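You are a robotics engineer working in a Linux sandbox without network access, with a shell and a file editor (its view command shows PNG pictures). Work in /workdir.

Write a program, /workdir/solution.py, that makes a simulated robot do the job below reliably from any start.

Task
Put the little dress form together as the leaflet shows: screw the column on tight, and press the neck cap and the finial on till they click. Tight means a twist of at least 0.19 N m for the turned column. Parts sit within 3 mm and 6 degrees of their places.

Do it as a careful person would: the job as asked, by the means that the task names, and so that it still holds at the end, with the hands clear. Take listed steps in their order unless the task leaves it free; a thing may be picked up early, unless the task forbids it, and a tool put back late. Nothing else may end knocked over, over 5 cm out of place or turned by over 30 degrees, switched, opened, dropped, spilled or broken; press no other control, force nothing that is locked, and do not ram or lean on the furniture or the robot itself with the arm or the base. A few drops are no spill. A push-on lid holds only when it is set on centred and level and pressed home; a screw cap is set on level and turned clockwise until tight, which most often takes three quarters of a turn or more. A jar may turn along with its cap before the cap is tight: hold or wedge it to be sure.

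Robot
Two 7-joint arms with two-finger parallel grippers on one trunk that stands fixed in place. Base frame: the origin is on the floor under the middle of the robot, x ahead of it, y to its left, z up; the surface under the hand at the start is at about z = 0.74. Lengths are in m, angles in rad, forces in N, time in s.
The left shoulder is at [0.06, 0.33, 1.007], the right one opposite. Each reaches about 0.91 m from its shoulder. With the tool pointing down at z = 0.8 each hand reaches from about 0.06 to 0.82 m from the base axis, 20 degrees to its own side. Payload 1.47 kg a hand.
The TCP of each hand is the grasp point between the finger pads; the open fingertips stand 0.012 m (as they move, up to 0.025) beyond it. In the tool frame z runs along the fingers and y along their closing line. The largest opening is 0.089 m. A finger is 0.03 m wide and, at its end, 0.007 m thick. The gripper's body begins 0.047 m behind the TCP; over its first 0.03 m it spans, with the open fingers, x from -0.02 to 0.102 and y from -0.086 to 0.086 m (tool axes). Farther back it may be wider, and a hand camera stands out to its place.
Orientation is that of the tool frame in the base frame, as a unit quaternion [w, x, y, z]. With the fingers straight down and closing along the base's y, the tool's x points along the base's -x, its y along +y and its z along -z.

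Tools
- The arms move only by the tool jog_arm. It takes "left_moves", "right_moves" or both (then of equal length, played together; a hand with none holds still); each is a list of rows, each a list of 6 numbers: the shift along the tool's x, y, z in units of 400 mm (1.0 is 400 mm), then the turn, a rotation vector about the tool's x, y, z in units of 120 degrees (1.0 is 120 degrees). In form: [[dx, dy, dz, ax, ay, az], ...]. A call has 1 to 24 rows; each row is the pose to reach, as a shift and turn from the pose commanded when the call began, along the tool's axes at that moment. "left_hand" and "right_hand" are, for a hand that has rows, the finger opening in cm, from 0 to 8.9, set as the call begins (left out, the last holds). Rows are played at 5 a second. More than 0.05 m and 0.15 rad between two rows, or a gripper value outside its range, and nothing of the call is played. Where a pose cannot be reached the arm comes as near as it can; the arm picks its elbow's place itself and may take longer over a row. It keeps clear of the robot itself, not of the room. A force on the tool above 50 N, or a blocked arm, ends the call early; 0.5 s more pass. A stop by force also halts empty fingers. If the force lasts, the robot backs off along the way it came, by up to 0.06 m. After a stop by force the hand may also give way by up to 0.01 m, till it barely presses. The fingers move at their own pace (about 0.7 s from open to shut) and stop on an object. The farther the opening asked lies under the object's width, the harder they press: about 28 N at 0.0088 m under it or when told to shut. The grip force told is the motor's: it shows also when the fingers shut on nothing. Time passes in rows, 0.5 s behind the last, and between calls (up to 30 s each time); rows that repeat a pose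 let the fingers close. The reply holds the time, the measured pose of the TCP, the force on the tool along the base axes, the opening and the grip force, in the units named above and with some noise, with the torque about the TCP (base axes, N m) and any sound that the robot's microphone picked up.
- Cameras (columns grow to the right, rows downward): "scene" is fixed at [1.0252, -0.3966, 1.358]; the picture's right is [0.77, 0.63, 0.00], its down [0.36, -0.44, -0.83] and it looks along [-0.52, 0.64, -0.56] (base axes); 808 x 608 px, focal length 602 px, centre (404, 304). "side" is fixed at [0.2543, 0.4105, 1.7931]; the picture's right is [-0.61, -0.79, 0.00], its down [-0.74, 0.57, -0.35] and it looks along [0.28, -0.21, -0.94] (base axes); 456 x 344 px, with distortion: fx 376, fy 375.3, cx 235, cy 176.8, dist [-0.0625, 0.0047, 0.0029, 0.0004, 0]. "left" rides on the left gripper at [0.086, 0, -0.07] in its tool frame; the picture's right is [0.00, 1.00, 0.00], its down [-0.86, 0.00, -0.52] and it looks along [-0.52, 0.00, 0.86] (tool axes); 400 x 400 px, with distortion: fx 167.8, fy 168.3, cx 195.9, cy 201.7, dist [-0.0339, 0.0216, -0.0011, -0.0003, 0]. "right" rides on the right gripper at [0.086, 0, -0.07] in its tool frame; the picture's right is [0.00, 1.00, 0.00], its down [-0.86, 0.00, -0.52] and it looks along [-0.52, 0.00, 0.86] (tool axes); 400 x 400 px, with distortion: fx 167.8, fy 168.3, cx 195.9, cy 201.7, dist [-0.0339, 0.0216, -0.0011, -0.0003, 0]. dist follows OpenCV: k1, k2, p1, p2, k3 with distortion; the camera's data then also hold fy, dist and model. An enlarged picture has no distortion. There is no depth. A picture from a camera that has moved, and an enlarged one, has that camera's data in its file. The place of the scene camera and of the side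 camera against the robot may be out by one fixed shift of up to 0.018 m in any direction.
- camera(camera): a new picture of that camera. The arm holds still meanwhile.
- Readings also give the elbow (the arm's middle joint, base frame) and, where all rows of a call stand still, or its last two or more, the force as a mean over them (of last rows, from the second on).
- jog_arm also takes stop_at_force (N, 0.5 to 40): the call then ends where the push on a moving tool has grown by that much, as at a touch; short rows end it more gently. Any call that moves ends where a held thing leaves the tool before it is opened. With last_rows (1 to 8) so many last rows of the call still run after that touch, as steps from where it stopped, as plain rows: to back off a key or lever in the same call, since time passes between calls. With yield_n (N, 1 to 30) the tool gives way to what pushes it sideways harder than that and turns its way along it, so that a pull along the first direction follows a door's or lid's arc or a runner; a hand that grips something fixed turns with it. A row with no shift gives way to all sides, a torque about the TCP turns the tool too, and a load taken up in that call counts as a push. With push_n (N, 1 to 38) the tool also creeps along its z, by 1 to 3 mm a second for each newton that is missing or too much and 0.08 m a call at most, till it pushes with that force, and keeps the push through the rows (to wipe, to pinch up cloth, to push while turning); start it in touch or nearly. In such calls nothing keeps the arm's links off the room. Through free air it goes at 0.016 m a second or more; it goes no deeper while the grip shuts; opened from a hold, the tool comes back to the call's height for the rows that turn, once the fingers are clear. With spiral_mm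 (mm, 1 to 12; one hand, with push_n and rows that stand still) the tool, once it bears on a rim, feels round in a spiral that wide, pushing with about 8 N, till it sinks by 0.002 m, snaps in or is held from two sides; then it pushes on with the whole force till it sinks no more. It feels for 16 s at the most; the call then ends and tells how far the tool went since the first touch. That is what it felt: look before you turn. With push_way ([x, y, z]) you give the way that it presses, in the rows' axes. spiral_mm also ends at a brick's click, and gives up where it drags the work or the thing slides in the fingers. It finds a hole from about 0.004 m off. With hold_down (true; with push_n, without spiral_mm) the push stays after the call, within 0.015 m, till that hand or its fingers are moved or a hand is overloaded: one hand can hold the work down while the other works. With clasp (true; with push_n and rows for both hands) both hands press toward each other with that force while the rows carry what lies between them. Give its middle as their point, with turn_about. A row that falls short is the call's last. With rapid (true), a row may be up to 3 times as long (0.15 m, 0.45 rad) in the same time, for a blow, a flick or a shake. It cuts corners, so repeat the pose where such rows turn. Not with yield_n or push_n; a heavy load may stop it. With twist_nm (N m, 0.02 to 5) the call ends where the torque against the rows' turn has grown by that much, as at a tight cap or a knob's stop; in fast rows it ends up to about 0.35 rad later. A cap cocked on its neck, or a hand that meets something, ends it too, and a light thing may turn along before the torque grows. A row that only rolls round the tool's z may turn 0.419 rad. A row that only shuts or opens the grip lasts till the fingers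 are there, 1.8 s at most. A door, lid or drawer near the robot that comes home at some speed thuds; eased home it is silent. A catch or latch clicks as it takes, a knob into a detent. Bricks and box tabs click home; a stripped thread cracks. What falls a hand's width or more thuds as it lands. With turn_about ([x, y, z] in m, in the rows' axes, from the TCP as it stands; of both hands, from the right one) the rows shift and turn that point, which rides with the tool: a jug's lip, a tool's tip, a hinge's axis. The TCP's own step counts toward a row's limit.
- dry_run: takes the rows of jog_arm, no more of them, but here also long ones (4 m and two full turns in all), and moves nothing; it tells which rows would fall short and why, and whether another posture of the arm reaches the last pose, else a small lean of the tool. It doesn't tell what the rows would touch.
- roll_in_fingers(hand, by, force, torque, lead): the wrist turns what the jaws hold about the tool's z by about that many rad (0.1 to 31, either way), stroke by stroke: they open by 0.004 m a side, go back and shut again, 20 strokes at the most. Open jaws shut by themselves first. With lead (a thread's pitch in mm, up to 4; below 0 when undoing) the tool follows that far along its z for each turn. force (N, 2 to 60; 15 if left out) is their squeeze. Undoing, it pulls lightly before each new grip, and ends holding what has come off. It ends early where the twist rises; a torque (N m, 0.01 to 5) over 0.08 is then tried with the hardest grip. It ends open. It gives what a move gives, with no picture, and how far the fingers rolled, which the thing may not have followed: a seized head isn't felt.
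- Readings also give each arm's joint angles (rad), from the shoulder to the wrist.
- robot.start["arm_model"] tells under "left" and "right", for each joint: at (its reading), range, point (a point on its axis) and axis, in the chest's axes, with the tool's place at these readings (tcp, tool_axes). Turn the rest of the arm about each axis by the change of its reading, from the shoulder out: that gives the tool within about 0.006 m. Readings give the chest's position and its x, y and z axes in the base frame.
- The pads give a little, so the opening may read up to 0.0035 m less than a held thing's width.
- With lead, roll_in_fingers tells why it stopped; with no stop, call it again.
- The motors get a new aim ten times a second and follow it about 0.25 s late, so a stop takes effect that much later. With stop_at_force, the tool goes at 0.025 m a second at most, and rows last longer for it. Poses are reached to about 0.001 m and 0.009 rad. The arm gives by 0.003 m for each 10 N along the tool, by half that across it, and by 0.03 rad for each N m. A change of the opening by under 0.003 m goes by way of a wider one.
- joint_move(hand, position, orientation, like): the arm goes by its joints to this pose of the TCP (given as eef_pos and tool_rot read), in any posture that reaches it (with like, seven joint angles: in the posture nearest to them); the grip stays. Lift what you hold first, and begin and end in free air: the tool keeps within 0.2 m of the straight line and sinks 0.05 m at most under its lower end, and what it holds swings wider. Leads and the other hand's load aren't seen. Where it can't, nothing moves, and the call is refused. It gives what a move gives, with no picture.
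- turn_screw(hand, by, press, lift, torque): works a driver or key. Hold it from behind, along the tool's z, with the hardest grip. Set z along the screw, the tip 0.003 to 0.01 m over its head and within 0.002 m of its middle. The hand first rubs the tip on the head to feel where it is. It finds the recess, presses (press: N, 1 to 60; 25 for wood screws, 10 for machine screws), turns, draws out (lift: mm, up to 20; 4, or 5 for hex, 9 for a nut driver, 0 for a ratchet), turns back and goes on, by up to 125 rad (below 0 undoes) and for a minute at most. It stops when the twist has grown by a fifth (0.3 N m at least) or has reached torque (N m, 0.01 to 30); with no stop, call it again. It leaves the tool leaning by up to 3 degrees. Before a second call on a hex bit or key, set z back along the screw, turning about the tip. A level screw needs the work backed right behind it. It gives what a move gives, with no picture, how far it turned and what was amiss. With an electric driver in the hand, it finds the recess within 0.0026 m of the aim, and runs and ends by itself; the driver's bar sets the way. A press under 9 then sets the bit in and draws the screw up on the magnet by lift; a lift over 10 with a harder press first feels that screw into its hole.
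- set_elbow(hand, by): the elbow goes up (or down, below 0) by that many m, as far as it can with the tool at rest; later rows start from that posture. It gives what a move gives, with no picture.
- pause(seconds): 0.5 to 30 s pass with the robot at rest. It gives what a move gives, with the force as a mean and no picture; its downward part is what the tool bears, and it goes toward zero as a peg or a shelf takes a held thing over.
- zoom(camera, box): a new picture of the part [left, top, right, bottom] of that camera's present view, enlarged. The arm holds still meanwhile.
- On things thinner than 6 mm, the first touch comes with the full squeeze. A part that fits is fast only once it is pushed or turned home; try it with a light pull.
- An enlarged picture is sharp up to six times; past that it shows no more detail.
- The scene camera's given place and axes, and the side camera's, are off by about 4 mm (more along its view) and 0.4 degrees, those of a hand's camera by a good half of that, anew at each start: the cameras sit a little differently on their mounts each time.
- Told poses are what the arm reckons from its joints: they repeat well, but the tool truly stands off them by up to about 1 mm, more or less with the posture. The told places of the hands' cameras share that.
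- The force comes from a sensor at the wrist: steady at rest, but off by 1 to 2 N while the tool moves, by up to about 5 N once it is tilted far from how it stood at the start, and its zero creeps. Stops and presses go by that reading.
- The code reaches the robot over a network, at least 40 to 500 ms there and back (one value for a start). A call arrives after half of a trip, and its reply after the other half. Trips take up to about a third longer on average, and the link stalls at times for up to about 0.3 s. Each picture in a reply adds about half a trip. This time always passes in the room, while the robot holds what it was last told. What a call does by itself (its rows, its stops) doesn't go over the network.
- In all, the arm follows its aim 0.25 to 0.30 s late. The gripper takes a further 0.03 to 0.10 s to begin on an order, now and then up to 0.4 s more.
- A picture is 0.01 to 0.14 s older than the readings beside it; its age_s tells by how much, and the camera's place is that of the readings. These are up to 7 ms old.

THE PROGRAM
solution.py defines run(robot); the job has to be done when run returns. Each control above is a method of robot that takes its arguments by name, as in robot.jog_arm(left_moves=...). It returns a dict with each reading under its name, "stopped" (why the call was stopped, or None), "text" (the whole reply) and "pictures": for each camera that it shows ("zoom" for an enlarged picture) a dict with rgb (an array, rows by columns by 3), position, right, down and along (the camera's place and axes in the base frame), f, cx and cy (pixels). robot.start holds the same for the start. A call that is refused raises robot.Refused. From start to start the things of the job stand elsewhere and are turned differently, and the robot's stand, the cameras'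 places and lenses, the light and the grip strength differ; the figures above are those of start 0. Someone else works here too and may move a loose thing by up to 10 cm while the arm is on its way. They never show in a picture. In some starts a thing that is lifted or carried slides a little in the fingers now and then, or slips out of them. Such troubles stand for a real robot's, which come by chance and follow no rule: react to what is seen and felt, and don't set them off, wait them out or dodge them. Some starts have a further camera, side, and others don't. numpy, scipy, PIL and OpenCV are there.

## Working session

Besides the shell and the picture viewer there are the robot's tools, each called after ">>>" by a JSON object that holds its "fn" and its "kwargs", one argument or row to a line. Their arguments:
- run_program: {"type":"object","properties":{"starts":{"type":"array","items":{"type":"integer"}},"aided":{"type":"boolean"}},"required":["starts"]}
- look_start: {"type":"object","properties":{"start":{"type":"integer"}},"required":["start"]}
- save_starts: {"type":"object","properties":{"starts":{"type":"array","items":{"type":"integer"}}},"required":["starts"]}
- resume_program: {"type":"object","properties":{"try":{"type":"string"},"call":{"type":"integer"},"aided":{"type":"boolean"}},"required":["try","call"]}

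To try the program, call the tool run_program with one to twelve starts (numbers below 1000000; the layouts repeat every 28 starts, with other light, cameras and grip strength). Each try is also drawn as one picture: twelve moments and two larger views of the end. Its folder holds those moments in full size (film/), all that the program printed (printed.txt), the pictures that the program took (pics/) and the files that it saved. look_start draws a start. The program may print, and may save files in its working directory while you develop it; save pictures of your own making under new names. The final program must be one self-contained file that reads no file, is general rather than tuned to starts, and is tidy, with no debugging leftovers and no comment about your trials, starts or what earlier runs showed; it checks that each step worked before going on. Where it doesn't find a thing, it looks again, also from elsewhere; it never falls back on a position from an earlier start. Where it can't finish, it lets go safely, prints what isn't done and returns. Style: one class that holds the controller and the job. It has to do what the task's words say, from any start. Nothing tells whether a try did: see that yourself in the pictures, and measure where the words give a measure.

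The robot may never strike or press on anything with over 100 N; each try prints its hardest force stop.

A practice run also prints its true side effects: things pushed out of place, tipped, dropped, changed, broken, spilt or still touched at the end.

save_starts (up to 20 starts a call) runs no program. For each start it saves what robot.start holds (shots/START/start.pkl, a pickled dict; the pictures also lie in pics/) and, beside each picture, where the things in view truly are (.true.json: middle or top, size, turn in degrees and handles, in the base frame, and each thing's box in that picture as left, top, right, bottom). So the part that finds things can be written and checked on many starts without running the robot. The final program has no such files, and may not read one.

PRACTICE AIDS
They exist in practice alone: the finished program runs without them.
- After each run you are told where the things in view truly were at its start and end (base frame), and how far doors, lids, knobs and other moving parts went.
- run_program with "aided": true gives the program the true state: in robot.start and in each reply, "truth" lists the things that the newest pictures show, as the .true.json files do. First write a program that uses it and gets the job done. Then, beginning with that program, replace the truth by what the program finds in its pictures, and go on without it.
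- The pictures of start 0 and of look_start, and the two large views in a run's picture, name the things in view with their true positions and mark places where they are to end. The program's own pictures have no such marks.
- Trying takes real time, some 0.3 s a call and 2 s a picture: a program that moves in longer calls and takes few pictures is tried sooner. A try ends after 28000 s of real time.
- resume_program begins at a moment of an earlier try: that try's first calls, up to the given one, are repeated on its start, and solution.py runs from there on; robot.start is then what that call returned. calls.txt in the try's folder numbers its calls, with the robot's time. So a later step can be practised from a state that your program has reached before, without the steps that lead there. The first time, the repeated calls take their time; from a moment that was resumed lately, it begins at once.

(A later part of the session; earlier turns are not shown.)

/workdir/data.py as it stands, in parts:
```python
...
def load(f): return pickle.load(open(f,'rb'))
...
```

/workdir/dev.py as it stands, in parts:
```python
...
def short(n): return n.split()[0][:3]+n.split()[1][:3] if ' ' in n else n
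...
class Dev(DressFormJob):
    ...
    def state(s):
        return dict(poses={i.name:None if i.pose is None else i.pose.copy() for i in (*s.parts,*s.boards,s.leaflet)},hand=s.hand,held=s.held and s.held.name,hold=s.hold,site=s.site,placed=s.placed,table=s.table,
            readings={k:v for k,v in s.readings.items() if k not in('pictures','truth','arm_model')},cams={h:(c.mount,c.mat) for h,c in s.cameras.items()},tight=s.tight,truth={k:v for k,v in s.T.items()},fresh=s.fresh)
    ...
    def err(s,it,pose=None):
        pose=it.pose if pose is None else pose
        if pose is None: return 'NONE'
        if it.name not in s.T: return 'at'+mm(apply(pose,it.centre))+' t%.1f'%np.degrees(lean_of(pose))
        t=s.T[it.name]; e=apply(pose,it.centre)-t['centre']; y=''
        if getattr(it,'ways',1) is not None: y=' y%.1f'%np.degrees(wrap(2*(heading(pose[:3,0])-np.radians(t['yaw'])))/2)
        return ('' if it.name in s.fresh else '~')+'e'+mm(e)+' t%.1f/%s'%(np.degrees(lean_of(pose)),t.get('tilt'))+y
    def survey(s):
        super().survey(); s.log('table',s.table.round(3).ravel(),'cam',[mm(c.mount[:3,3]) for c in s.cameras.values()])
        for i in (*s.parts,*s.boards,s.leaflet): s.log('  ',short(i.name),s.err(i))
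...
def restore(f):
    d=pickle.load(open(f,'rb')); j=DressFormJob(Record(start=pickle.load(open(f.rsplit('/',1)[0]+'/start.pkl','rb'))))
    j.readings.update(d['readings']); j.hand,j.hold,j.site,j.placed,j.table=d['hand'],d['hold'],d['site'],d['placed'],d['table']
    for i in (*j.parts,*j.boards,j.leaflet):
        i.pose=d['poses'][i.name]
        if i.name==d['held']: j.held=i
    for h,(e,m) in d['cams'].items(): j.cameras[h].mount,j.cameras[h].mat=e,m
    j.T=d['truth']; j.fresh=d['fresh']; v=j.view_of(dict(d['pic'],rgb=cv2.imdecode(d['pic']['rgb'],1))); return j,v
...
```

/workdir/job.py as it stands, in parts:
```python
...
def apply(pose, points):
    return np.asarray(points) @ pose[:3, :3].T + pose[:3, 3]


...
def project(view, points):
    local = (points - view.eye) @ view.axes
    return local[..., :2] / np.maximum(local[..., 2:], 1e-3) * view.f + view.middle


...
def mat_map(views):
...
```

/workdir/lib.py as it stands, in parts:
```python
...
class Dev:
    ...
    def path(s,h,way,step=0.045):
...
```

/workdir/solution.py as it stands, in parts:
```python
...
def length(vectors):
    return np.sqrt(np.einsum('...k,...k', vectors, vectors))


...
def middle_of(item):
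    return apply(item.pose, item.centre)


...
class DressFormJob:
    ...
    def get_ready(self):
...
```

>>> {"fn": "run_program", "kwargs": {
  "starts": [14,15,16,17,18,19]
}}

```text
start 14: the program ran to its end; ended at 840 s after 548 calls; force stops 0; side effects: none; picture: runs/027_start14/film.png
truly, at the start (base frame, m): studded foot middle [0.652, 0.096, 0.761], turned -145.0 degrees; cross foot middle [0.553, 0.323, 0.756], turned 52.0 degrees; brass rosette middle [0.773, 0.319, 0.752], turned 23.0 degrees; steel pole middle [0.759, 0.417, 0.794], turned -91.0 degrees; brass sleeve middle [0.554, 0.23, 0.751], turned -37.0 degrees; linen torso middle [0.624, -0.116, 0.823], turned -132.0 degrees; turned column middle [0.692, 0.213, 0.766], turned -44.0 degrees; neck cap middle [0.537, -0.142, 0.75], turned 137.0 degrees; brass finial middle [0.779, -0.104, 0.755], turned 14.0 degrees; torso board middle [0.673, -0.147, 0.75], turned -90.0 degrees
truly, at the end (base frame, m): studded foot middle [0.56, 0.028, 0.761], turned -138.0 degrees; cross foot middle [0.56, 0.028, 0.751], turned -46.0 degrees; brass rosette middle [0.56, 0.029, 0.767], turned 20.0 degrees; steel pole middle [0.561, 0.028, 0.846], turned -118.0 degrees; brass sleeve middle [0.561, 0.028, 0.835], turned -51.0 degrees; linen torso middle [0.561, 0.028, 0.921], turned -139.0 degrees; turned column middle [0.56, 0.028, 0.798], turned -84.0 degrees; neck cap middle [0.562, 0.028, 0.996], turned 139.0 degrees; brass finial middle [0.562, 0.028, 1.014], turned 28.0 degrees
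Setback: the stand is not as it was left.
The dress form is together.

start 15: the program ran to its end; ended at 858 s after 516 calls; force stops 0; side effects: none; picture: runs/027_start15/film.png
truly, at the start (base frame, m): studded foot middle [0.626, 0.073, 0.761], turned 1.0 degrees; cross foot middle [0.666, 0.424, 0.756], turned -108.0 degrees; brass rosette middle [0.596, -0.063, 0.744], turned 129.0 degrees; steel pole middle [0.672, 0.331, 0.794], turned -90.0 degrees; brass sleeve middle [0.685, 0.281, 0.759], turned 102.0 degrees; linen torso middle [0.481, -0.152, 0.815], turned 54.0 degrees; turned column middle [0.558, 0.442, 0.766], turned -35.0 degrees; neck cap middle [0.533, 0.019, 0.75], turned -34.0 degrees; brass finial middle [0.748, -0.014, 0.755], turned 29.0 degrees; torso board middle [0.62, -0.205, 0.75], turned -90.0 degrees; stand parts board middle [0.61, 0.265, 0.755], turned -90.0 degrees
truly, at the end (base frame, m): studded foot middle [0.632, 0.101, 0.761], turned 44.0 degrees; cross foot middle [0.631, 0.101, 0.751], turned 135.0 degrees; brass rosette middle [0.631, 0.101, 0.767], turned 138.0 degrees; steel pole middle [0.632, 0.101, 0.846], turned -111.0 degrees; brass sleeve middle [0.632, 0.102, 0.835], turned 64.0 degrees; linen torso middle [0.633, 0.102, 0.921], turned 45.0 degrees; turned column middle [0.632, 0.101, 0.798], turned -85.0 degrees; neck cap middle [0.633, 0.102, 0.996], turned -19.0 degrees; brass finial middle [0.633, 0.102, 1.014], turned 28.0 degrees
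Setback: the linen torso was in the way of the studded foot.
Setback: the linen torso slipped out of the fingers.
The dress form is together.

start 16: the program ran to its end; ended at 770 s after 466 calls; force stops 0; side effects: none; picture: runs/027_start16/film.png
truly, at the start (base frame, m): studded foot middle [0.527, -0.055, 0.761], turned -145.0 degrees; cross foot middle [0.418, 0.066, 0.751], turned 100.0 degrees; brass rosette middle [0.415, 0.262, 0.744], turned -12.0 degrees; steel pole middle [0.628, 0.325, 0.794], turned -89.0 degrees; brass sleeve middle [0.503, 0.176, 0.759], turned -1.0 degrees; linen torso middle [0.794, -0.116, 0.815], turned 157.0 degrees; turned column middle [0.628, 0.167, 0.774], turned 74.0 degrees; neck cap middle [0.558, -0.175, 0.758], turned 103.0 degrees; brass finial middle [0.623, -0.349, 0.755], turned 20.0 degrees; stand parts board middle [0.566, 0.258, 0.755], turned -89.0 degrees; torso board middle [0.563, -0.212, 0.75], turned -89.0 degrees; leaflet middle [0.822, 0.347, 0.873], turned -90.0 degrees
truly, at the end (base frame, m): studded foot middle [0.528, -0.019, 0.761], turned -153.0 degrees; cross foot middle [0.528, -0.019, 0.751], turned 120.0 degrees; brass rosette middle [0.528, -0.02, 0.767], turned -26.0 degrees; steel pole middle [0.529, -0.02, 0.846], turned -39.0 degrees; brass sleeve middle [0.528, -0.019, 0.835], turned -18.0 degrees; linen torso middle [0.529, -0.019, 0.921], turned -153.0 degrees; turned column middle [0.528, -0.019, 0.798], turned 35.0 degrees; neck cap middle [0.529, -0.02, 0.996], turned 115.0 degrees; brass finial middle [0.529, -0.02, 1.014], turned 42.0 degrees
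Setback: the steel pole slipped out of the fingers.
The dress form is together.

start 17: the program ran to its end; ended at 864 s after 544 calls; force stops 0; side effects: none; picture: runs/027_start17/film.png
truly, at the start (base frame, m): studded foot middle [0.549, -0.019, 0.761], turned 153.0 degrees; cross foot middle [0.524, 0.347, 0.756], turned 61.0 degrees; brass rosette middle [0.577, 0.196, 0.752], turned -51.0 degrees; steel pole middle [0.652, 0.275, 0.794], turned -87.0 degrees; brass sleeve middle [0.733, 0.217, 0.751], turned -168.0 degrees; linen torso middle [0.803, 0.004, 0.815], turned 135.0 degrees; turned column middle [0.705, -0.077, 0.766], turned 18.0 degrees; neck cap middle [0.494, -0.334, 0.75], turned -105.0 degrees; brass finial middle [0.766, -0.211, 0.755], turned 2.0 degrees; stand parts board middle [0.593, 0.206, 0.755], turned -87.0 degrees; torso board middle [0.625, -0.235, 0.75], turned -91.0 degrees
truly, at the end (base frame, m): studded foot middle [0.549, -0.02, 0.761], turned 150.0 degrees; cross foot middle [0.549, -0.02, 0.751], turned 63.0 degrees; brass rosette middle [0.549, -0.021, 0.767], turned -70.0 degrees; steel pole middle [0.549, -0.02, 0.846], turned -106.0 degrees; brass sleeve middle [0.549, -0.021, 0.835], turned 177.0 degrees; linen torso middle [0.55, -0.02, 0.921], turned 152.0 degrees; turned column middle [0.549, -0.02, 0.798], turned 3.0 degrees; neck cap middle [0.55, -0.02, 0.996], turned -74.0 degrees; brass finial middle [0.55, -0.02, 1.014], turned -69.0 degrees
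Setback: the fingers did not close on the brass finial as they should.
Setback: the brass finial is not where it was seen.
Setback: the fingers did not close on the brass finial as they should.
The dress form is together.

start 18: the program ran to its end; ended at 1265 s after 981 calls; force stops 0; side effects: none; picture: runs/027_start18/film.png
truly, at the start (base frame, m): studded foot middle [0.714, -0.067, 0.761], turned -173.0 degrees; cross foot middle [0.608, 0.155, 0.757], turned -130.0 degrees; brass rosette middle [0.661, 0.285, 0.752], turned 25.0 degrees; steel pole middle [0.775, 0.27, 0.794], turned -94.0 degrees; brass sleeve middle [0.734, 0.342, 0.751], turned -40.0 degrees; linen torso middle [0.834, 0.029, 0.815], turned 80.0 degrees; turned column middle [0.682, 0.003, 0.766], turned 134.0 degrees; neck cap middle [0.612, -0.173, 0.75], turned 84.0 degrees; brass finial middle [0.73, -0.203, 0.763], turned -96.0 degrees; stand parts board middle [0.709, 0.208, 0.755], turned -94.0 degrees; torso board middle [0.707, -0.26, 0.75], turned -86.0 degrees
truly, at the end (base frame, m): studded foot middle [0.607, -0.068, 0.761], turned -135.0 degrees; cross foot middle [0.607, -0.068, 0.751], turned -45.0 degrees; brass rosette middle [0.661, 0.285, 0.752], turned 25.0 degrees; steel pole middle [0.775, 0.27, 0.794], turned -94.0 degrees; brass sleeve middle [0.734, 0.342, 0.751], turned -40.0 degrees; linen torso middle [0.834, 0.029, 0.815], turned 80.0 degrees; turned column middle [0.682, 0.003, 0.766], turned 134.0 degrees; neck cap middle [0.612, -0.173, 0.75], turned 84.0 degrees; brass finial middle [0.73, -0.203, 0.763], turned -96.0 degrees
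Setback: the brass sleeve is nowhere to be seen.
Setback: the turned column is nowhere to be seen.
Setback: the brass rosette is nowhere to be seen.
Setback: the brass rosette is nowhere to be seen.
Setback: the brass rosette is nowhere to be seen.
Setback: the brass rosette is nowhere to be seen.
Setback: the brass rosette is nowhere to be seen.
Setback: the brass rosette is nowhere to be seen.
Setback: the brass rosette is nowhere to be seen.
Setback: the brass rosette is nowhere to be seen.
Not done: screwing the column tight, brass rosette, turned column, steel pole, brass sleeve, linen torso, neck cap, brass finial.

start 19: the program ran to its end; ended at 1164 s after 634 calls; force stops 0; side effects: none; picture: runs/027_start19/film.png
truly, at the start (base frame, m): studded foot middle [0.519, -0.069, 0.761], turned 115.0 degrees; cross foot middle [0.677, 0.093, 0.751], turned 8.0 degrees; brass rosette middle [0.8, 0.356, 0.744], turned -129.0 degrees; steel pole middle [0.712, 0.371, 0.794], turned -88.0 degrees; brass sleeve middle [0.696, 0.024, 0.751], turned -15.0 degrees; linen torso middle [0.524, 0.101, 0.815], turned 14.0 degrees; turned column middle [0.652, 0.156, 0.766], turned 65.0 degrees; neck cap middle [0.746, -0.113, 0.75], turned -30.0 degrees; brass finial middle [0.576, 0.035, 0.755], turned -166.0 degrees; stand parts board middle [0.652, 0.303, 0.755], turned -88.0 degrees; torso board middle [0.668, -0.202, 0.75], turned -96.0 degrees
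truly, at the end (base frame, m): studded foot middle [0.589, -0.071, 0.761], turned 73.0 degrees; cross foot middle [0.589, -0.071, 0.751], turned -17.0 degrees; brass rosette middle [0.8, 0.356, 0.744], turned -129.0 degrees; steel pole middle [0.712, 0.371, 0.794], turned -88.0 degrees; brass sleeve middle [0.696, 0.024, 0.751], turned -15.0 degrees; linen torso middle [0.524, 0.101, 0.815], turned 14.0 degrees; turned column middle [0.652, 0.156, 0.766], turned 65.0 degrees; neck cap middle [0.746, -0.113, 0.75], turned -30.0 degrees; brass finial middle [0.576, 0.035, 0.755], turned -166.0 degrees
Setback: the turned column is nowhere to be seen.
Setback: the cross foot does not sit right.
Setback: there is no way to take the brass rosette.
Setback: there is no way to take the brass rosette.
Setback: there is no way to take the brass rosette.
Setback: there is no way to take the brass rosette.
Setback: there is no way to take the brass rosette.
Setback: there is no way to take the brass rosette.
Not done: screwing the column tight, brass rosette, turned column, steel pole, brass sleeve, linen torso, neck cap, brass finial.
```

View /workdir/runs/027_start18/film.png

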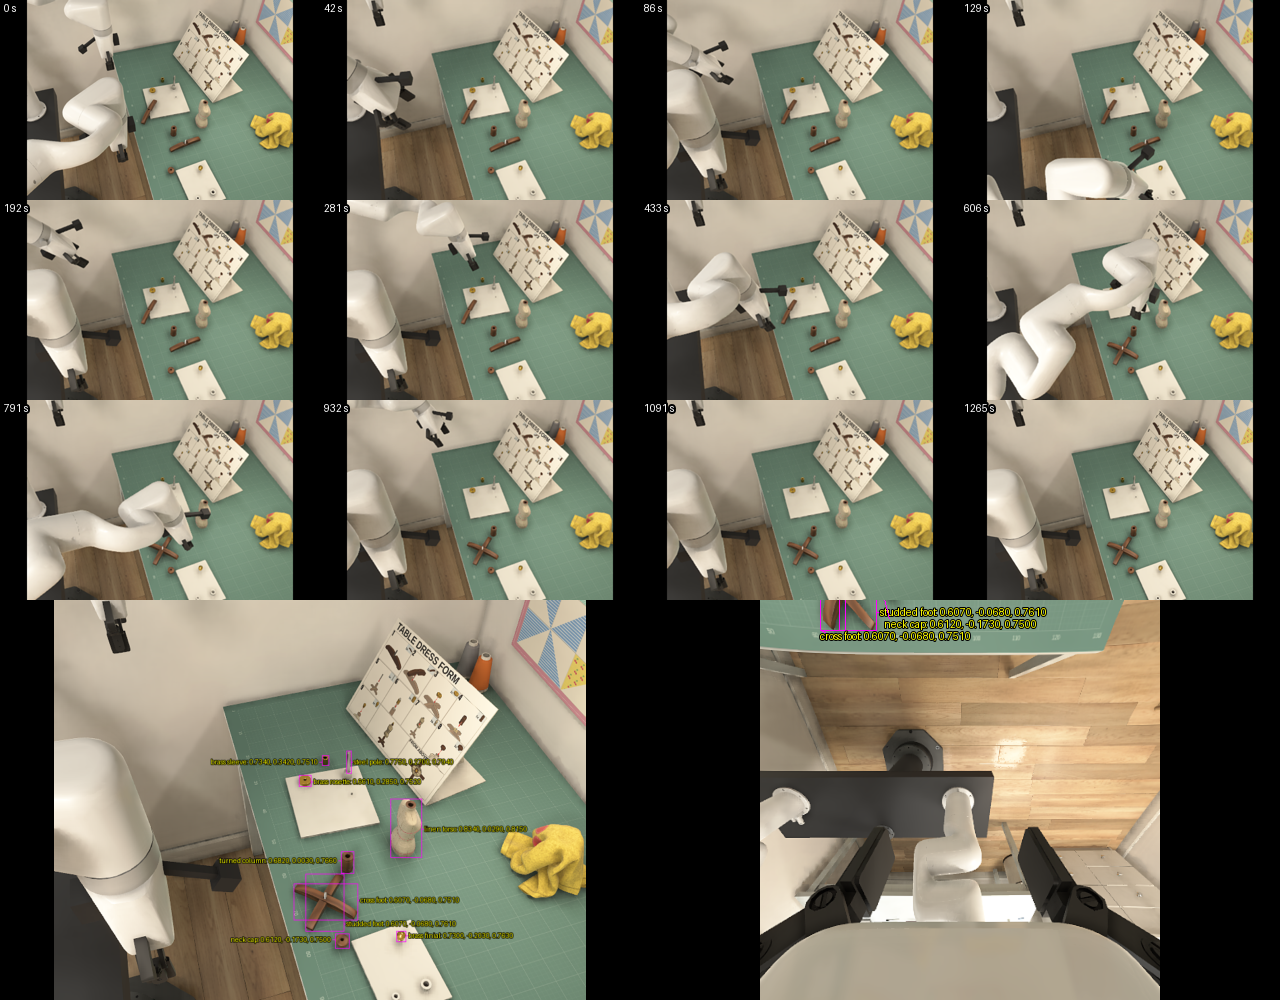

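View /workdir/runs/027_start19/film.png

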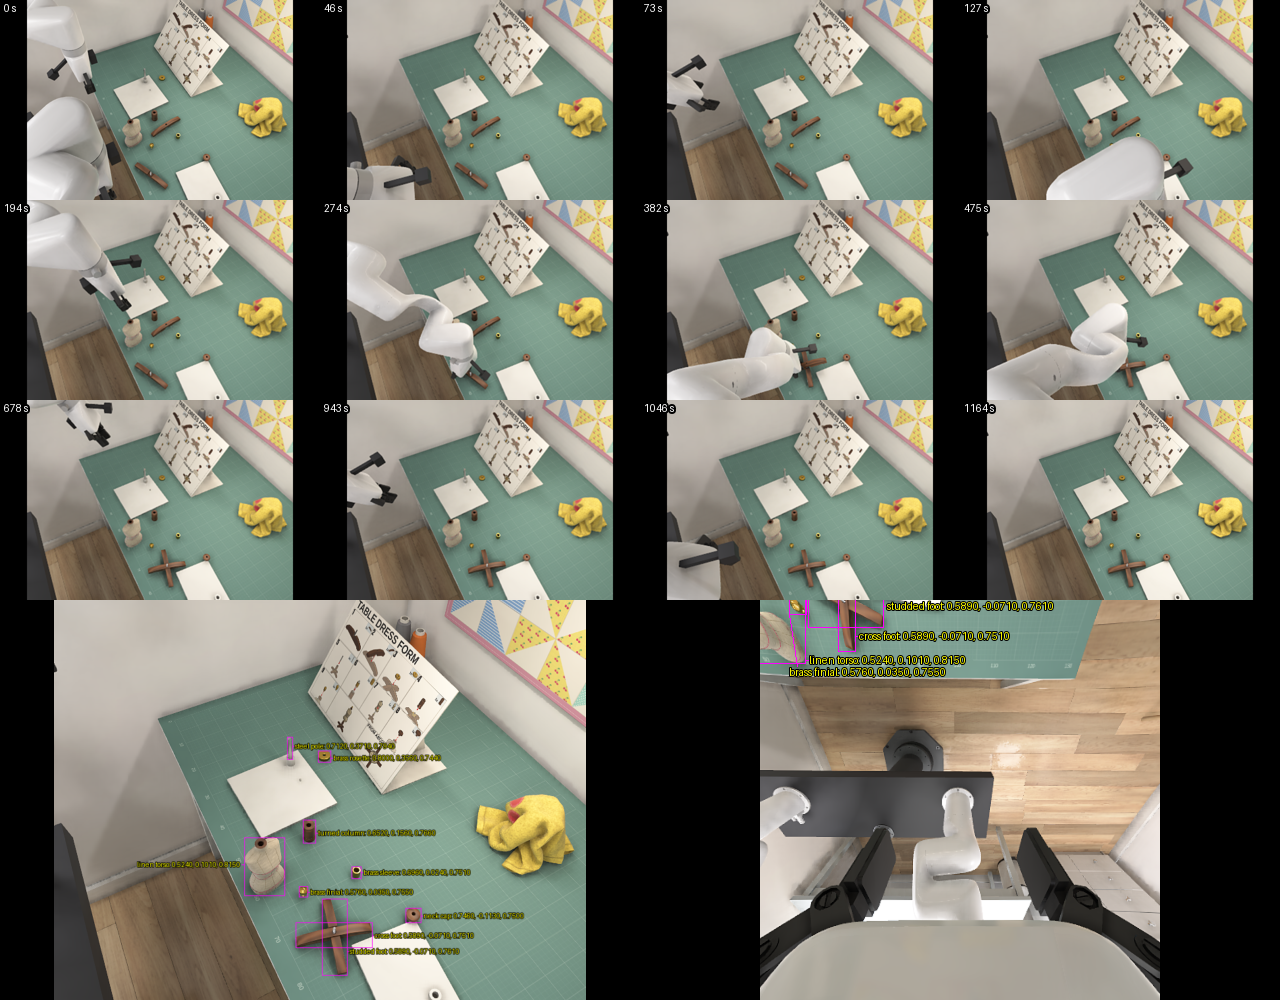

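```bash
cd /workdir; ls runs/027_start18/pics | head -50 | tr '\n' ' '; cat runs/027_start18/pics/$(ls runs/027_start18/pics | grep zoom.json | head -1) | head -30 | tr -d ' \n'; head -45 runs/027_start18/calls.txt | tr '\n' ';'
```

```text
000_left.json 000_left.png 000_right.json 000_right.png 000_scene.json 000_scene.png 000_side.json 000_side.png 015_zoom.json 015_zoom.png 016_zoom.json 016_zoom.png 020_zoom.json 020_zoom.png 021_zoom.json 021_zoom.png 022_zoom.json 022_zoom.png 023_zoom.json 023_zoom.png 028_zoom.json 028_zoom.png 029_zoom.json 029_zoom.png 030_zoom.json 030_zoom.png 031_zoom.json 031_zoom.png 039_zoom.json 039_zoom.png 040_zoom.json 040_zoom.png 044_zoom.json 044_zoom.png 045_zoom.json 045_zoom.png 046_zoom.json 046_zoom.png 047_zoom.json 047_zoom.png 052_zoom.json 052_zoom.png 053_zoom.json 053_zoom.png 054_zoom.json 054_zoom.png 055_zoom.json 055_zoom.png 063_zoom.json 063_zoom.png {"position":[0.5704,-0.2194,1.1697],"right":[-0.0013,-1.0,0.001],"down":[-0.9879,0.0012,-0.1551],"along":[0.155,-0.0012,-0.9879],"f":167.1,"cx":196.0,"cy":200.7,"age_s":0.022}1 2.6 s joint_move;2 4.9 s joint_move;3 10.0 s jog_arm;4 11.6 s joint_move;5 13.5 s jog_arm;6 18.6 s jog_arm;7 20.1 s joint_move;8 22.0 s jog_arm;9 24.6 s jog_arm;10 25.9 s joint_move;11 28.0 s jog_arm;12 28.2 s zoom;13 28.4 s zoom;14 29.9 s jog_arm;15 31.8 s jog_arm;16 32.0 s zoom;17 32.3 s zoom;18 32.5 s zoom;19 32.7 s zoom;20 35.5 s jog_arm;21 37.0 s joint_move;22 38.2 s jog_arm;23 38.4 s zoom;24 38.7 s zoom;25 38.9 s zoom;26 39.2 s zoom;27 41.6 s jog_arm;28 44.1 s jog_arm;29 46.6 s jog_arm;30 47.9 s joint_move;31 50.0 s jog_arm;32 50.2 s zoom;33 50.5 s zoom;34 52.0 s jog_arm;35 53.9 s jog_arm;36 54.1 s zoom;37 54.4 s zoom;38 54.6 s zoom;39 54.9 s zoom;40 57.6 s jog_arm;41 59.2 s joint_move;42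 60.4 s jog_arm;43 60.6 s zoom;44 60.8 s zoom;45 61.1 s zoom;
```

```bash
cd /workdir && cat > surv.py <<'EOF'
from dev import *
import dev
class Surv(Dev):
    def assemble(s):
        s.get_ready(); s.survey()
        pickle.dump(s.state(),open('after.pkl','wb'))
        print([short(i.name)+' '+s.err(i) for i in s.parts if i.pose is None or (i.name in s.T and length(middle_of(i)-s.T[i.name]['centre'])>0.008)])
def run(robot): dev.run(robot,Surv)
EOF
printf "import sys; sys.path.insert(0,'/workdir')\nfrom surv import run\n" > solution.py; ls runs | wc -l; ls runs/*/s0*_overview.pkl | cut -d/ -f2 | uniq | tr '\n' ' '; cat data.py | head -30; sed -n 1,40p t16.py
```

```text
90
013_start11 013_start3 016_start11 016_start30 016_start5 018_start0 018_start11 018_start3 018_start34 019_start0 019_start11 019_start3 019_start34 021_start0 021_start11 021_start3 021_start34 022_start0 022_start10 022_start34 022_start8 023_start0 023_start10 023_start13 023_start2 023_start7 023_start9 024_start1 024_start10 024_start12 024_start34 024_start4 024_start8 025_start13 025_start38 025_start5 025_start6 025_start7 025_start9 026_start0 026_start38 026_start5 026_start9 import pickle,glob,json,numpy as np,cv2
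def load(f): return pickle.load(open(f,'rb'))
def mosaic(tiles):
    f=tiles[0]['f']; cx=max(t['cx'] for t in tiles); cy=max(t['cy'] for t in tiles)
    offs=[(int(round(cx-t['cx'])),int(round(cy-t['cy']))) for t in tiles]; h,w=tiles[0]['rgb'].shape[:2]
    im=np.zeros((max(o[1] for o in offs)+h,max(o[0] for o in offs)+w,3),'u1')
    for t,(x,y) in zip(tiles,offs): im[y:y+h,x:x+w]=t['rgb']
    return dict(tiles[0],rgb=im,cx=cx,cy=cy)
def survey(run):
    fs=sorted(glob.glob(run+'/v*_tile*.pkl')); return [mosaic([load(f) for f in fs[i:i+4]]) for i in range(0,len(fs),4)]
RUNS=sorted(glob.glob('/workdir/runs/011_*'))
from plan0 import *
n=int(sys.argv[1])
j=DressFormJob(Record(start=pickle.load(open(f'/workdir/shots/{n}/start.pkl','rb')))); T=layout(n)
for it in (*j.parts,*j.boards): it.pose=truth_pose(it,T[it.name])
if 'leaflet' in T: j.leaflet.pose=truth_pose(j.leaflet,T['leaflet'])
j.table=np.array([[0.35,-0.65],[1.1,0.56]]); j.choose_site()
for p in j.parts[:3]:
    p.pose=j.aim_at_seat(p).poses[0]; j.placed+=1
p=j.parts[3]; a=j.aim_at_seat(p); g=j.grasp(p,a); j.hand=g.hand
p.pose=j.placing(g.hand,p,g.hold,a)[1]
t=p.pose@inverse(g.hold); R=j.readings; R[g.hand+'_eef_pos']=t[:3,3]; R[g.hand+'_tool_rot']=np.roll(Rotation.from_matrix(t[:3,:3]).as_quat(),1); R[g.hand+'_elbow']=elbow_of(wrist_of(t,j.shoulders[g.hand]),j.shoulders[g.hand]); R[g.hand+'_joint angles']=[0]*7; R[g.hand+'_grip_width']=p.width
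j.held,j.hold=p,g.hold
print('screwer',g.hand,t[:3,3].round(3),'site yaw',np.degrees(heading(j.site[:3,0])))
with j.other_hand_at_work(make_whirl()):
    for foot in j.parts[:2]:
        tools,holds,costs,att=grasps_on(foot,(0,))
        st=strain(tools,j.shoulders[j.hand])
        rows={}
        for k in np.argsort(costs+st):
            if not np.isfinite(st[k]): continue
            tip=apply(tools[k],Z*finger_reach(foot.width))-j.site[:3,3]
            out=unit(tip*(1,1,0)); tilt=np.degrees(np.arcsin(-tools[k][:3,2]@out))
            if tilt<5 or length(tip[:2])<0.05: continue
            key=(round(np.degrees(heading(out))),round(tilt),tools[k][:3,0]@out>0)
            if len(rows.setdefault(key,[]))>25: continue
            way=[backed(tools[k],by) for by in (0,.02,.04)]
            m=make_hand(foot.width+SLACK)
            r=[distance_to(m,way,cloud_of([o])) for o in j.other_arm]+[distance_to(m,way,cloud_of(j.known(foot,*j.other_arm))),j.headroom(j.hand,way,m.points).min(),j.room(j.hand,way,foot.width+SLACK,cloud_of(j.known(foot)))]
            rows[key].append((costs[k]+st[k]+crowding(r[-1]),costs[k],st[k],np.round(np.array(r)*1000),round(length(tip[:2])*1000),round(tip[2]*1000)))
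        for key in sorted(rows):
            b=min(rows[key],key=lambda r:(r[0],-r[3][-1])); print(foot.name[:5],key,'tot %.1f hold %.1f strain %.1f'%b[:3],*b[3:])
```

>>> {"fn": "run_program", "kwargs": {
  "starts": [18,19,17,14,46,47],
  "aided": true
}}

```text
start 18: the program ran to its end; ended at 62 s after 46 calls; force stops 0; side effects: none; picture: runs/028_start18/film.png
truly, at the start (base frame, m): studded foot middle [0.714, -0.067, 0.761], turned -173.0 degrees; cross foot middle [0.608, 0.155, 0.757], turned -130.0 degrees; brass rosette middle [0.661, 0.285, 0.752], turned 25.0 degrees; steel pole middle [0.775, 0.27, 0.794], turned -94.0 degrees; brass sleeve middle [0.734, 0.342, 0.751], turned -40.0 degrees; linen torso middle [0.834, 0.029, 0.815], turned 80.0 degrees; turned column middle [0.682, 0.003, 0.766], turned 134.0 degrees; neck cap middle [0.612, -0.173, 0.75], turned 84.0 degrees; brass finial middle [0.73, -0.203, 0.763], turned -96.0 degrees; stand parts board middle [0.709, 0.208, 0.755], turned -94.0 degrees; torso board middle [0.707, -0.26, 0.75], turned -86.0 degrees
truly, at the end (base frame, m): studded foot middle [0.714, -0.067, 0.761], turned -173.0 degrees; cross foot middle [0.608, 0.155, 0.757], turned -130.0 degrees; brass rosette middle [0.661, 0.285, 0.752], turned 25.0 degrees; steel pole middle [0.775, 0.27, 0.794], turned -94.0 degrees; brass sleeve middle [0.734, 0.342, 0.751], turned -40.0 degrees; linen torso middle [0.834, 0.029, 0.815], turned 80.0 degrees; turned column middle [0.682, 0.003, 0.766], turned 134.0 degrees; neck cap middle [0.612, -0.173, 0.75], turned 84.0 degrees; brass finial middle [0.73, -0.203, 0.763], turned -96.0 degrees
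['braros NONE', 'turcol NONE', 'brasle NONE', 'lintor NONE']
placed 0 setbacks []

start 19: the program ran to its end; ended at 79 s after 49 calls; force stops 0; side effects: none; picture: runs/028_start19/film.png
truly, at the start (base frame, m): studded foot middle [0.519, -0.069, 0.761], turned 115.0 degrees; cross foot middle [0.677, 0.093, 0.751], turned 8.0 degrees; brass rosette middle [0.8, 0.356, 0.744], turned -129.0 degrees; steel pole middle [0.712, 0.371, 0.794], turned -88.0 degrees; brass sleeve middle [0.696, 0.024, 0.751], turned -15.0 degrees; linen torso middle [0.524, 0.101, 0.815], turned 14.0 degrees; turned column middle [0.652, 0.156, 0.766], turned 65.0 degrees; neck cap middle [0.746, -0.113, 0.75], turned -30.0 degrees; brass finial middle [0.576, 0.035, 0.755], turned -166.0 degrees; stand parts board middle [0.652, 0.303, 0.755], turned -88.0 degrees; torso board middle [0.668, -0.202, 0.75], turned -96.0 degrees
truly, at the end (base frame, m): studded foot middle [0.519, -0.069, 0.761], turned 115.0 degrees; cross foot middle [0.677, 0.093, 0.751], turned 8.0 degrees; brass rosette middle [0.8, 0.356, 0.744], turned -129.0 degrees; steel pole middle [0.712, 0.371, 0.794], turned -88.0 degrees; brass sleeve middle [0.696, 0.024, 0.751], turned -15.0 degrees; linen torso middle [0.524, 0.101, 0.815], turned 14.0 degrees; turned column middle [0.652, 0.156, 0.766], turned 65.0 degrees; neck cap middle [0.746, -0.113, 0.75], turned -30.0 degrees; brass finial middle [0.576, 0.035, 0.755], turned -166.0 degrees
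['crofoo NONE', 'brasle NONE', 'neccap e[153.3 541.8 0.1] t46.0/0']
placed 0 setbacks []

start 17: the program ran to its end; ended at 56 s after 46 calls; force stops 0; side effects: none; picture: runs/028_start17/film.png
truly, at the start (base frame, m): studded foot middle [0.549, -0.019, 0.761], turned 153.0 degrees; cross foot middle [0.524, 0.347, 0.756], turned 61.0 degrees; brass rosette middle [0.577, 0.196, 0.752], turned -51.0 degrees; steel pole middle [0.652, 0.275, 0.794], turned -87.0 degrees; brass sleeve middle [0.733, 0.217, 0.751], turned -168.0 degrees; linen torso middle [0.803, 0.004, 0.815], turned 135.0 degrees; turned column middle [0.705, -0.077, 0.766], turned 18.0 degrees; neck cap middle [0.494, -0.334, 0.75], turned -105.0 degrees; brass finial middle [0.766, -0.211, 0.755], turned 2.0 degrees; stand parts board middle [0.593, 0.206, 0.755], turned -87.0 degrees; torso board middle [0.625, -0.235, 0.75], turned -91.0 degrees
truly, at the end (base frame, m): studded foot middle [0.549, -0.019, 0.761], turned 153.0 degrees; cross foot middle [0.524, 0.347, 0.756], turned 61.0 degrees; brass rosette middle [0.577, 0.196, 0.752], turned -51.0 degrees; steel pole middle [0.652, 0.275, 0.794], turned -87.0 degrees; brass sleeve middle [0.733, 0.217, 0.751], turned -168.0 degrees; linen torso middle [0.803, 0.004, 0.815], turned 135.0 degrees; turned column middle [0.705, -0.077, 0.766], turned 18.0 degrees; neck cap middle [0.494, -0.334, 0.75], turned -105.0 degrees; brass finial middle [0.766, -0.211, 0.755], turned 2.0 degrees; stand parts board middle [0.593, 0.206, 0.755], turned -87.0 degrees
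[]
placed 0 setbacks []

start 14: the program ran to its end; ended at 50 s after 39 calls; force stops 0; side effects: none; picture: runs/028_start14/film.png
truly, at the start (base frame, m): studded foot middle [0.652, 0.096, 0.761], turned -145.0 degrees; cross foot middle [0.553, 0.323, 0.756], turned 52.0 degrees; brass rosette middle [0.773, 0.319, 0.752], turned 23.0 degrees; steel pole middle [0.759, 0.417, 0.794], turned -91.0 degrees; brass sleeve middle [0.554, 0.23, 0.751], turned -37.0 degrees; linen torso middle [0.624, -0.116, 0.823], turned -132.0 degrees; turned column middle [0.692, 0.213, 0.766], turned -44.0 degrees; neck cap middle [0.537, -0.142, 0.75], turned 137.0 degrees; brass finial middle [0.779, -0.104, 0.755], turned 14.0 degrees; torso board middle [0.673, -0.147, 0.75], turned -90.0 degrees
truly, at the end (base frame, m): studded foot middle [0.652, 0.096, 0.761], turned -145.0 degrees; cross foot middle [0.553, 0.323, 0.756], turned 52.0 degrees; brass rosette middle [0.773, 0.319, 0.752], turned 23.0 degrees; steel pole middle [0.759, 0.417, 0.794], turned -91.0 degrees; brass sleeve middle [0.554, 0.23, 0.751], turned -37.0 degrees; linen torso middle [0.624, -0.116, 0.823], turned -132.0 degrees; turned column middle [0.692, 0.213, 0.766], turned -44.0 degrees; neck cap middle [0.537, -0.142, 0.75], turned 137.0 degrees; brass finial middle [0.779, -0.104, 0.755], turned 14.0 degrees
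[]
placed 0 setbacks []

start 46: the program ran to its end; ended at 66 s after 46 calls; force stops 0; side effects: none; picture: runs/028_start46/film.png
truly, at the start (base frame, m): studded foot middle [0.714, -0.067, 0.761], turned -173.0 degrees; cross foot middle [0.608, 0.155, 0.757], turned -130.0 degrees; brass rosette middle [0.661, 0.285, 0.752], turned 25.0 degrees; steel pole middle [0.775, 0.27, 0.794], turned -94.0 degrees; brass sleeve middle [0.734, 0.342, 0.751], turned -40.0 degrees; linen torso middle [0.834, 0.029, 0.815], turned 80.0 degrees; turned column middle [0.682, 0.003, 0.766], turned 134.0 degrees; neck cap middle [0.612, -0.173, 0.75], turned 84.0 degrees; brass finial middle [0.73, -0.203, 0.763], turned -96.0 degrees; stand parts board middle [0.709, 0.208, 0.755], turned -94.0 degrees; torso board middle [0.707, -0.26, 0.75], turned -86.0 degrees
truly, at the end (base frame, m): studded foot middle [0.714, -0.067, 0.761], turned -173.0 degrees; cross foot middle [0.608, 0.155, 0.757], turned -130.0 degrees; brass rosette middle [0.661, 0.285, 0.752], turned 25.0 degrees; steel pole middle [0.775, 0.27, 0.794], turned -94.0 degrees; brass sleeve middle [0.734, 0.342, 0.751], turned -40.0 degrees; linen torso middle [0.834, 0.029, 0.815], turned 80.0 degrees; turned column middle [0.682, 0.003, 0.766], turned 134.0 degrees; neck cap middle [0.612, -0.173, 0.75], turned 84.0 degrees; brass finial middle [0.73, -0.203, 0.763], turned -96.0 degrees
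['stufoo NONE', 'turcol NONE', 'lintor NONE', 'brafin NONE']
placed 0 setbacks []

start 47: the program ran to its end; ended at 62 s after 49 calls; force stops 0; side effects: none; picture: runs/028_start47/film.png
truly, at the start (base frame, m): studded foot middle [0.519, -0.069, 0.761], turned 115.0 degrees; cross foot middle [0.677, 0.093, 0.751], turned 8.0 degrees; brass rosette middle [0.8, 0.356, 0.744], turned -129.0 degrees; steel pole middle [0.712, 0.371, 0.794], turned -88.0 degrees; brass sleeve middle [0.696, 0.024, 0.751], turned -15.0 degrees; linen torso middle [0.524, 0.101, 0.815], turned 14.0 degrees; turned column middle [0.652, 0.156, 0.766], turned 65.0 degrees; neck cap middle [0.746, -0.113, 0.75], turned -30.0 degrees; brass finial middle [0.576, 0.035, 0.755], turned -166.0 degrees; stand parts board middle [0.652, 0.303, 0.755], turned -88.0 degrees; torso board middle [0.668, -0.202, 0.75], turned -96.0 degrees
truly, at the end (base frame, m): studded foot middle [0.519, -0.069, 0.761], turned 115.0 degrees; cross foot middle [0.677, 0.093, 0.751], turned 8.0 degrees; brass rosette middle [0.8, 0.356, 0.744], turned -129.0 degrees; steel pole middle [0.712, 0.371, 0.794], turned -88.0 degrees; brass sleeve middle [0.696, 0.024, 0.751], turned -15.0 degrees; linen torso middle [0.524, 0.101, 0.815], turned 14.0 degrees; turned column middle [0.652, 0.156, 0.766], turned 65.0 degrees; neck cap middle [0.746, -0.113, 0.75], turned -30.0 degrees; brass finial middle [0.576, 0.035, 0.755], turned -166.0 degrees
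['braros NONE', 'turcol NONE']
placed 0 setbacks []
```

```bash
cd /workdir && for s in 18 19 46 47 14; do echo == $s; grep -A13 table runs/028_start$s/log.txt | cut -d' ' -f3- | cut -c1-150; done; export OMP_NUM_THREADS=1; cat > tmp/sv.py <<'EOF'
import sys; sys.path.insert(0,'/workdir')
from dev import *
import glob
d=sys.argv[1]; st=pickle.load(open(d+'/after.pkl','rb')); ims=[]
for f in sorted(glob.glob(d+'/s*_overview.pkl'))[:4]:
    j,v=restore(f); im=v.rgb[...,::-1].copy()
    for it in (*j.parts,*j.boards,j.leaflet):
        p=st['poses'][it.name]
        if p is not None:
            for pc in it.pieces: cv2.polylines(im,[cv2.convexHull(np.int32(project(v,apply(p,pc.points)).clip(-5000,5000)))],True,(0,0,255),1)
    ims.append(cv2.resize(im,(640,640)))
cv2.imwrite('tmp/sv.png',np.vstack([np.hstack(ims[:2]),np.hstack((ims[2:]+ims)[:2])]))
EOF
python tmp/sv.py runs/028_start18
```

```text
== 18
table [ 0.512 -0.696  1.196  0.644] cam ['[87.8 0.6 -72.6]', '[83.2 -0.1 -72.0]']
   stufoo e[1.1 0.6 -0.7] t0.0/0 y0.2
   crofoo e[0.0 0.5 2.2] t11.0/6 y-0.8
   braros NONE
   turcol NONE
   stepol e[-0.9 -0.8 -0.1] t0.0/0
   brasle NONE
   lintor NONE
   neccap e[-0.0 1.1 0.4] t0.0/0
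   brafin e[0.2 -0.1 0.2] t0.0/0
   stapar ~e[-0.7 -0.8 -0.1] t0.0/0 y0.4
   torboa ~e[0.7 0.3 -1.4] t0.0/0 y-0.1
   leaflet at[704.0 208.0 872.5] t0.0
END placed 0 cpu12 pics 8 wall0.19 j3 0.41
== 19
table [ 0.464 -0.644  1.196  0.704] cam ['[85.8 1.3 -71.1]', '[85.4 -0.2 -73.0]']
   stufoo e[-1.2 -0.7 -0.4] t0.1/0 y0.4
   crofoo NONE
   braros e[2.4 2.6 0.5] t0.0/0
   turcol e[1.4 0.7 -0.0] t0.0/0
   stepol e[0.3 1.4 -0.6] t0.1/0
   brasle NONE
   lintor e[2.2 1.3 0.9] t0.2/0 y0.2
   neccap e[153.3 541.8 0.1] t46.0/0
   brafin e[1.1 1.2 0.2] t0.0/0
   stapar ~e[0.6 1.5 -0.6] t0.0/0 y-0.1
   torboa ~e[0.0 -2.0 0.0] t0.0/0 y0.0
   leaflet at[704.0 -92.0 872.5] t0.0
END placed 0 cpu14 pics 8 wall0.23 j3 0.38
== 46
table [ 0.512 -0.696  1.196  0.648] cam ['[88.3 0.3 -76.8]', '[85.0 1.1 -70.8]']
   stufoo NONE
   crofoo e[1.6 0.8 0.4] t10.0/6 y-0.7
   braros e[2.4 0.6 0.2] t0.0/0
   turcol NONE
   stepol e[2.5 1.5 -0.6] t0.2/0
   brasle e[4.2 3.1 -0.1] t0.0/0
   lintor NONE
   neccap e[-0.4 0.0 0.3] t0.0/0
   brafin NONE
   stapar ~e[2.1 1.7 -0.6] t0.0/0 y0.2
   torboa ~e[0.5 -1.3 -0.0] t0.0/0 y-0.1
   leaflet at[732.0 -188.0 872.5] t0.0
END placed 0 cpu10 pics 8 wall0.18 j3 0.42
== 47
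table [ 0.464 -0.644  1.196  0.696] cam ['[87.4 -1.3 -73.4]', '[84.7 1.6 -69.4]']
   stufoo e[0.5 1.5 -0.1] t0.1/0 y0.0
   crofoo e[2.9 -3.7 3.1] t15.8/0 y0.3
   braros NONE
   turcol NONE
   stepol e[-0.6 0.1 -0.0] t0.1/0
   brasle e[1.6 1.7 -0.0] t0.0/0
   lintor e[1.6 0.0 0.9] t0.3/0 y-0.1
   neccap e[0.7 0.5 0.4] t0.0/0
   brafin e[1.1 -0.2 0.2] t0.0/0
   stapar ~e[0.3 -0.4 -0.0] t0.0/0 y-0.1
   torboa ~e[-0.2 0.8 -0.6] t0.0/0 y-0.5
   leaflet at[648.0 344.0 872.5] t0.0
END placed 0 cpu17 pics 8 wall0.24 j3 0.39
== 14
table [ 0.464 -0.592  1.196  0.748] cam ['[87.4 -1.2 -71.6]', '[87.9 1.7 -73.1]']
   stufoo e[1.3 2.0 -0.7] t0.0/0 y-0.1
   crofoo e[1.3 1.1 0.5] t4.9/5 y-0.0
   braros e[0.6 2.0 0.4] t0.0/0
   turcol e[0.5 1.4 -0.0] t0.0/0
   stepol e[0.4 1.6 0.0] t0.2/0
   brasle e[0.8 1.2 -0.0] t0.0/0
   lintor e[-0.7 0.6 0.2] t0.2/0 y-0.1
   neccap e[-0.4 1.1 0.3] t0.0/0
   brafin e[-0.2 0.8 0.2] t0.0/0
   stapar ~e[1.0 0.9 0.0] t0.0/0 y0.6
   torboa ~e[-0.1 0.8 -1.2] t0.0/0 y-0.1
   leaflet at[924.0 -276.0 872.5] t0.0
END placed 0 cpu21 pics 7 wall0.28 j3 0.38
```

View /workdir/tmp/sv.png

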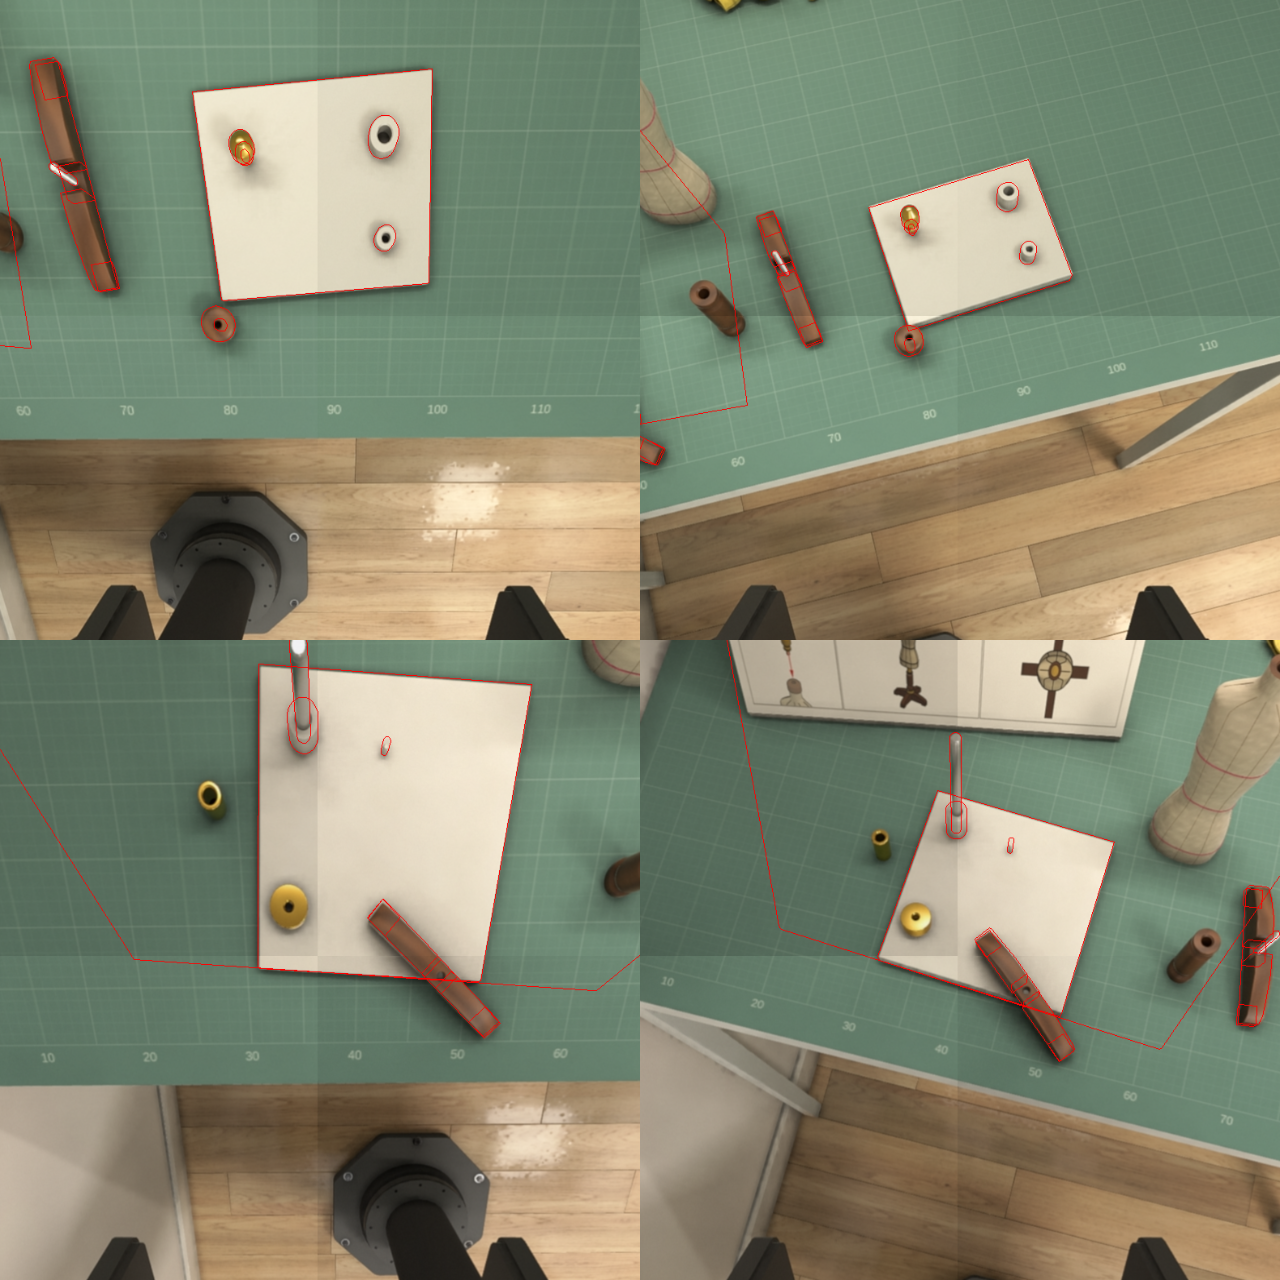

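```bash
cd /workdir && export OMP_NUM_THREADS=1; ls runs/028_start18/s*pkl | xargs -n1 basename | tr '\n' ' '; cat > tmp/lm.py <<'EOF'
import sys; sys.path.insert(0,'/workdir')
from dev import *
import glob
def load(d):
    fs=sorted(glob.glob(d+'/s0[0-5]*_overview.pkl'))[:4]; cs=sorted(glob.glob(d+'/s0[0-5]*_calibrate.pkl'))[1::2][:2]
    cs=[f for f in sorted(glob.glob(d+'/s0[0-5]*_calibrate.pkl'))]
    views=[restore(f)[1] for f in fs]; j=restore(fs[-1])[0]; wide=[restore(f)[1] for f in cs]
    return j,views,wide
if __name__=='__main__':
    rows=[]
    for d in sys.argv[1:]:
        j,views,wide=load(d); print(d,len(views),[w.size for w in wide],j.T.get('leaflet'))
        a=mat_map(views); b=mat_map(wide)
        rows.append(np.hstack([np.uint8(255*a)[::-1,::-1],np.uint8(255*b)[::-1,::-1],cv2.resize(wide[-1].rgb[...,1],(250,250))]))
    cv2.imwrite('tmp/lm.png',np.vstack(rows))
EOF
python tmp/lm.py runs/028_start{14,18,19,47}
```

```text
s013_calibrate.pkl s019_overview.pkl s026_overview.pkl s033_calibrate.pkl s039_overview.pkl s046_overview.pkl start.pkl runs/028_start14 3 [array([400, 400]), array([400, 400])] None
runs/028_start18 4 [array([400, 400]), array([400, 400])] None
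runs/028_start19 4 [array([400, 400]), array([400, 400])] None
runs/028_start47 4 [array([400, 400]), array([400, 400])] None
```

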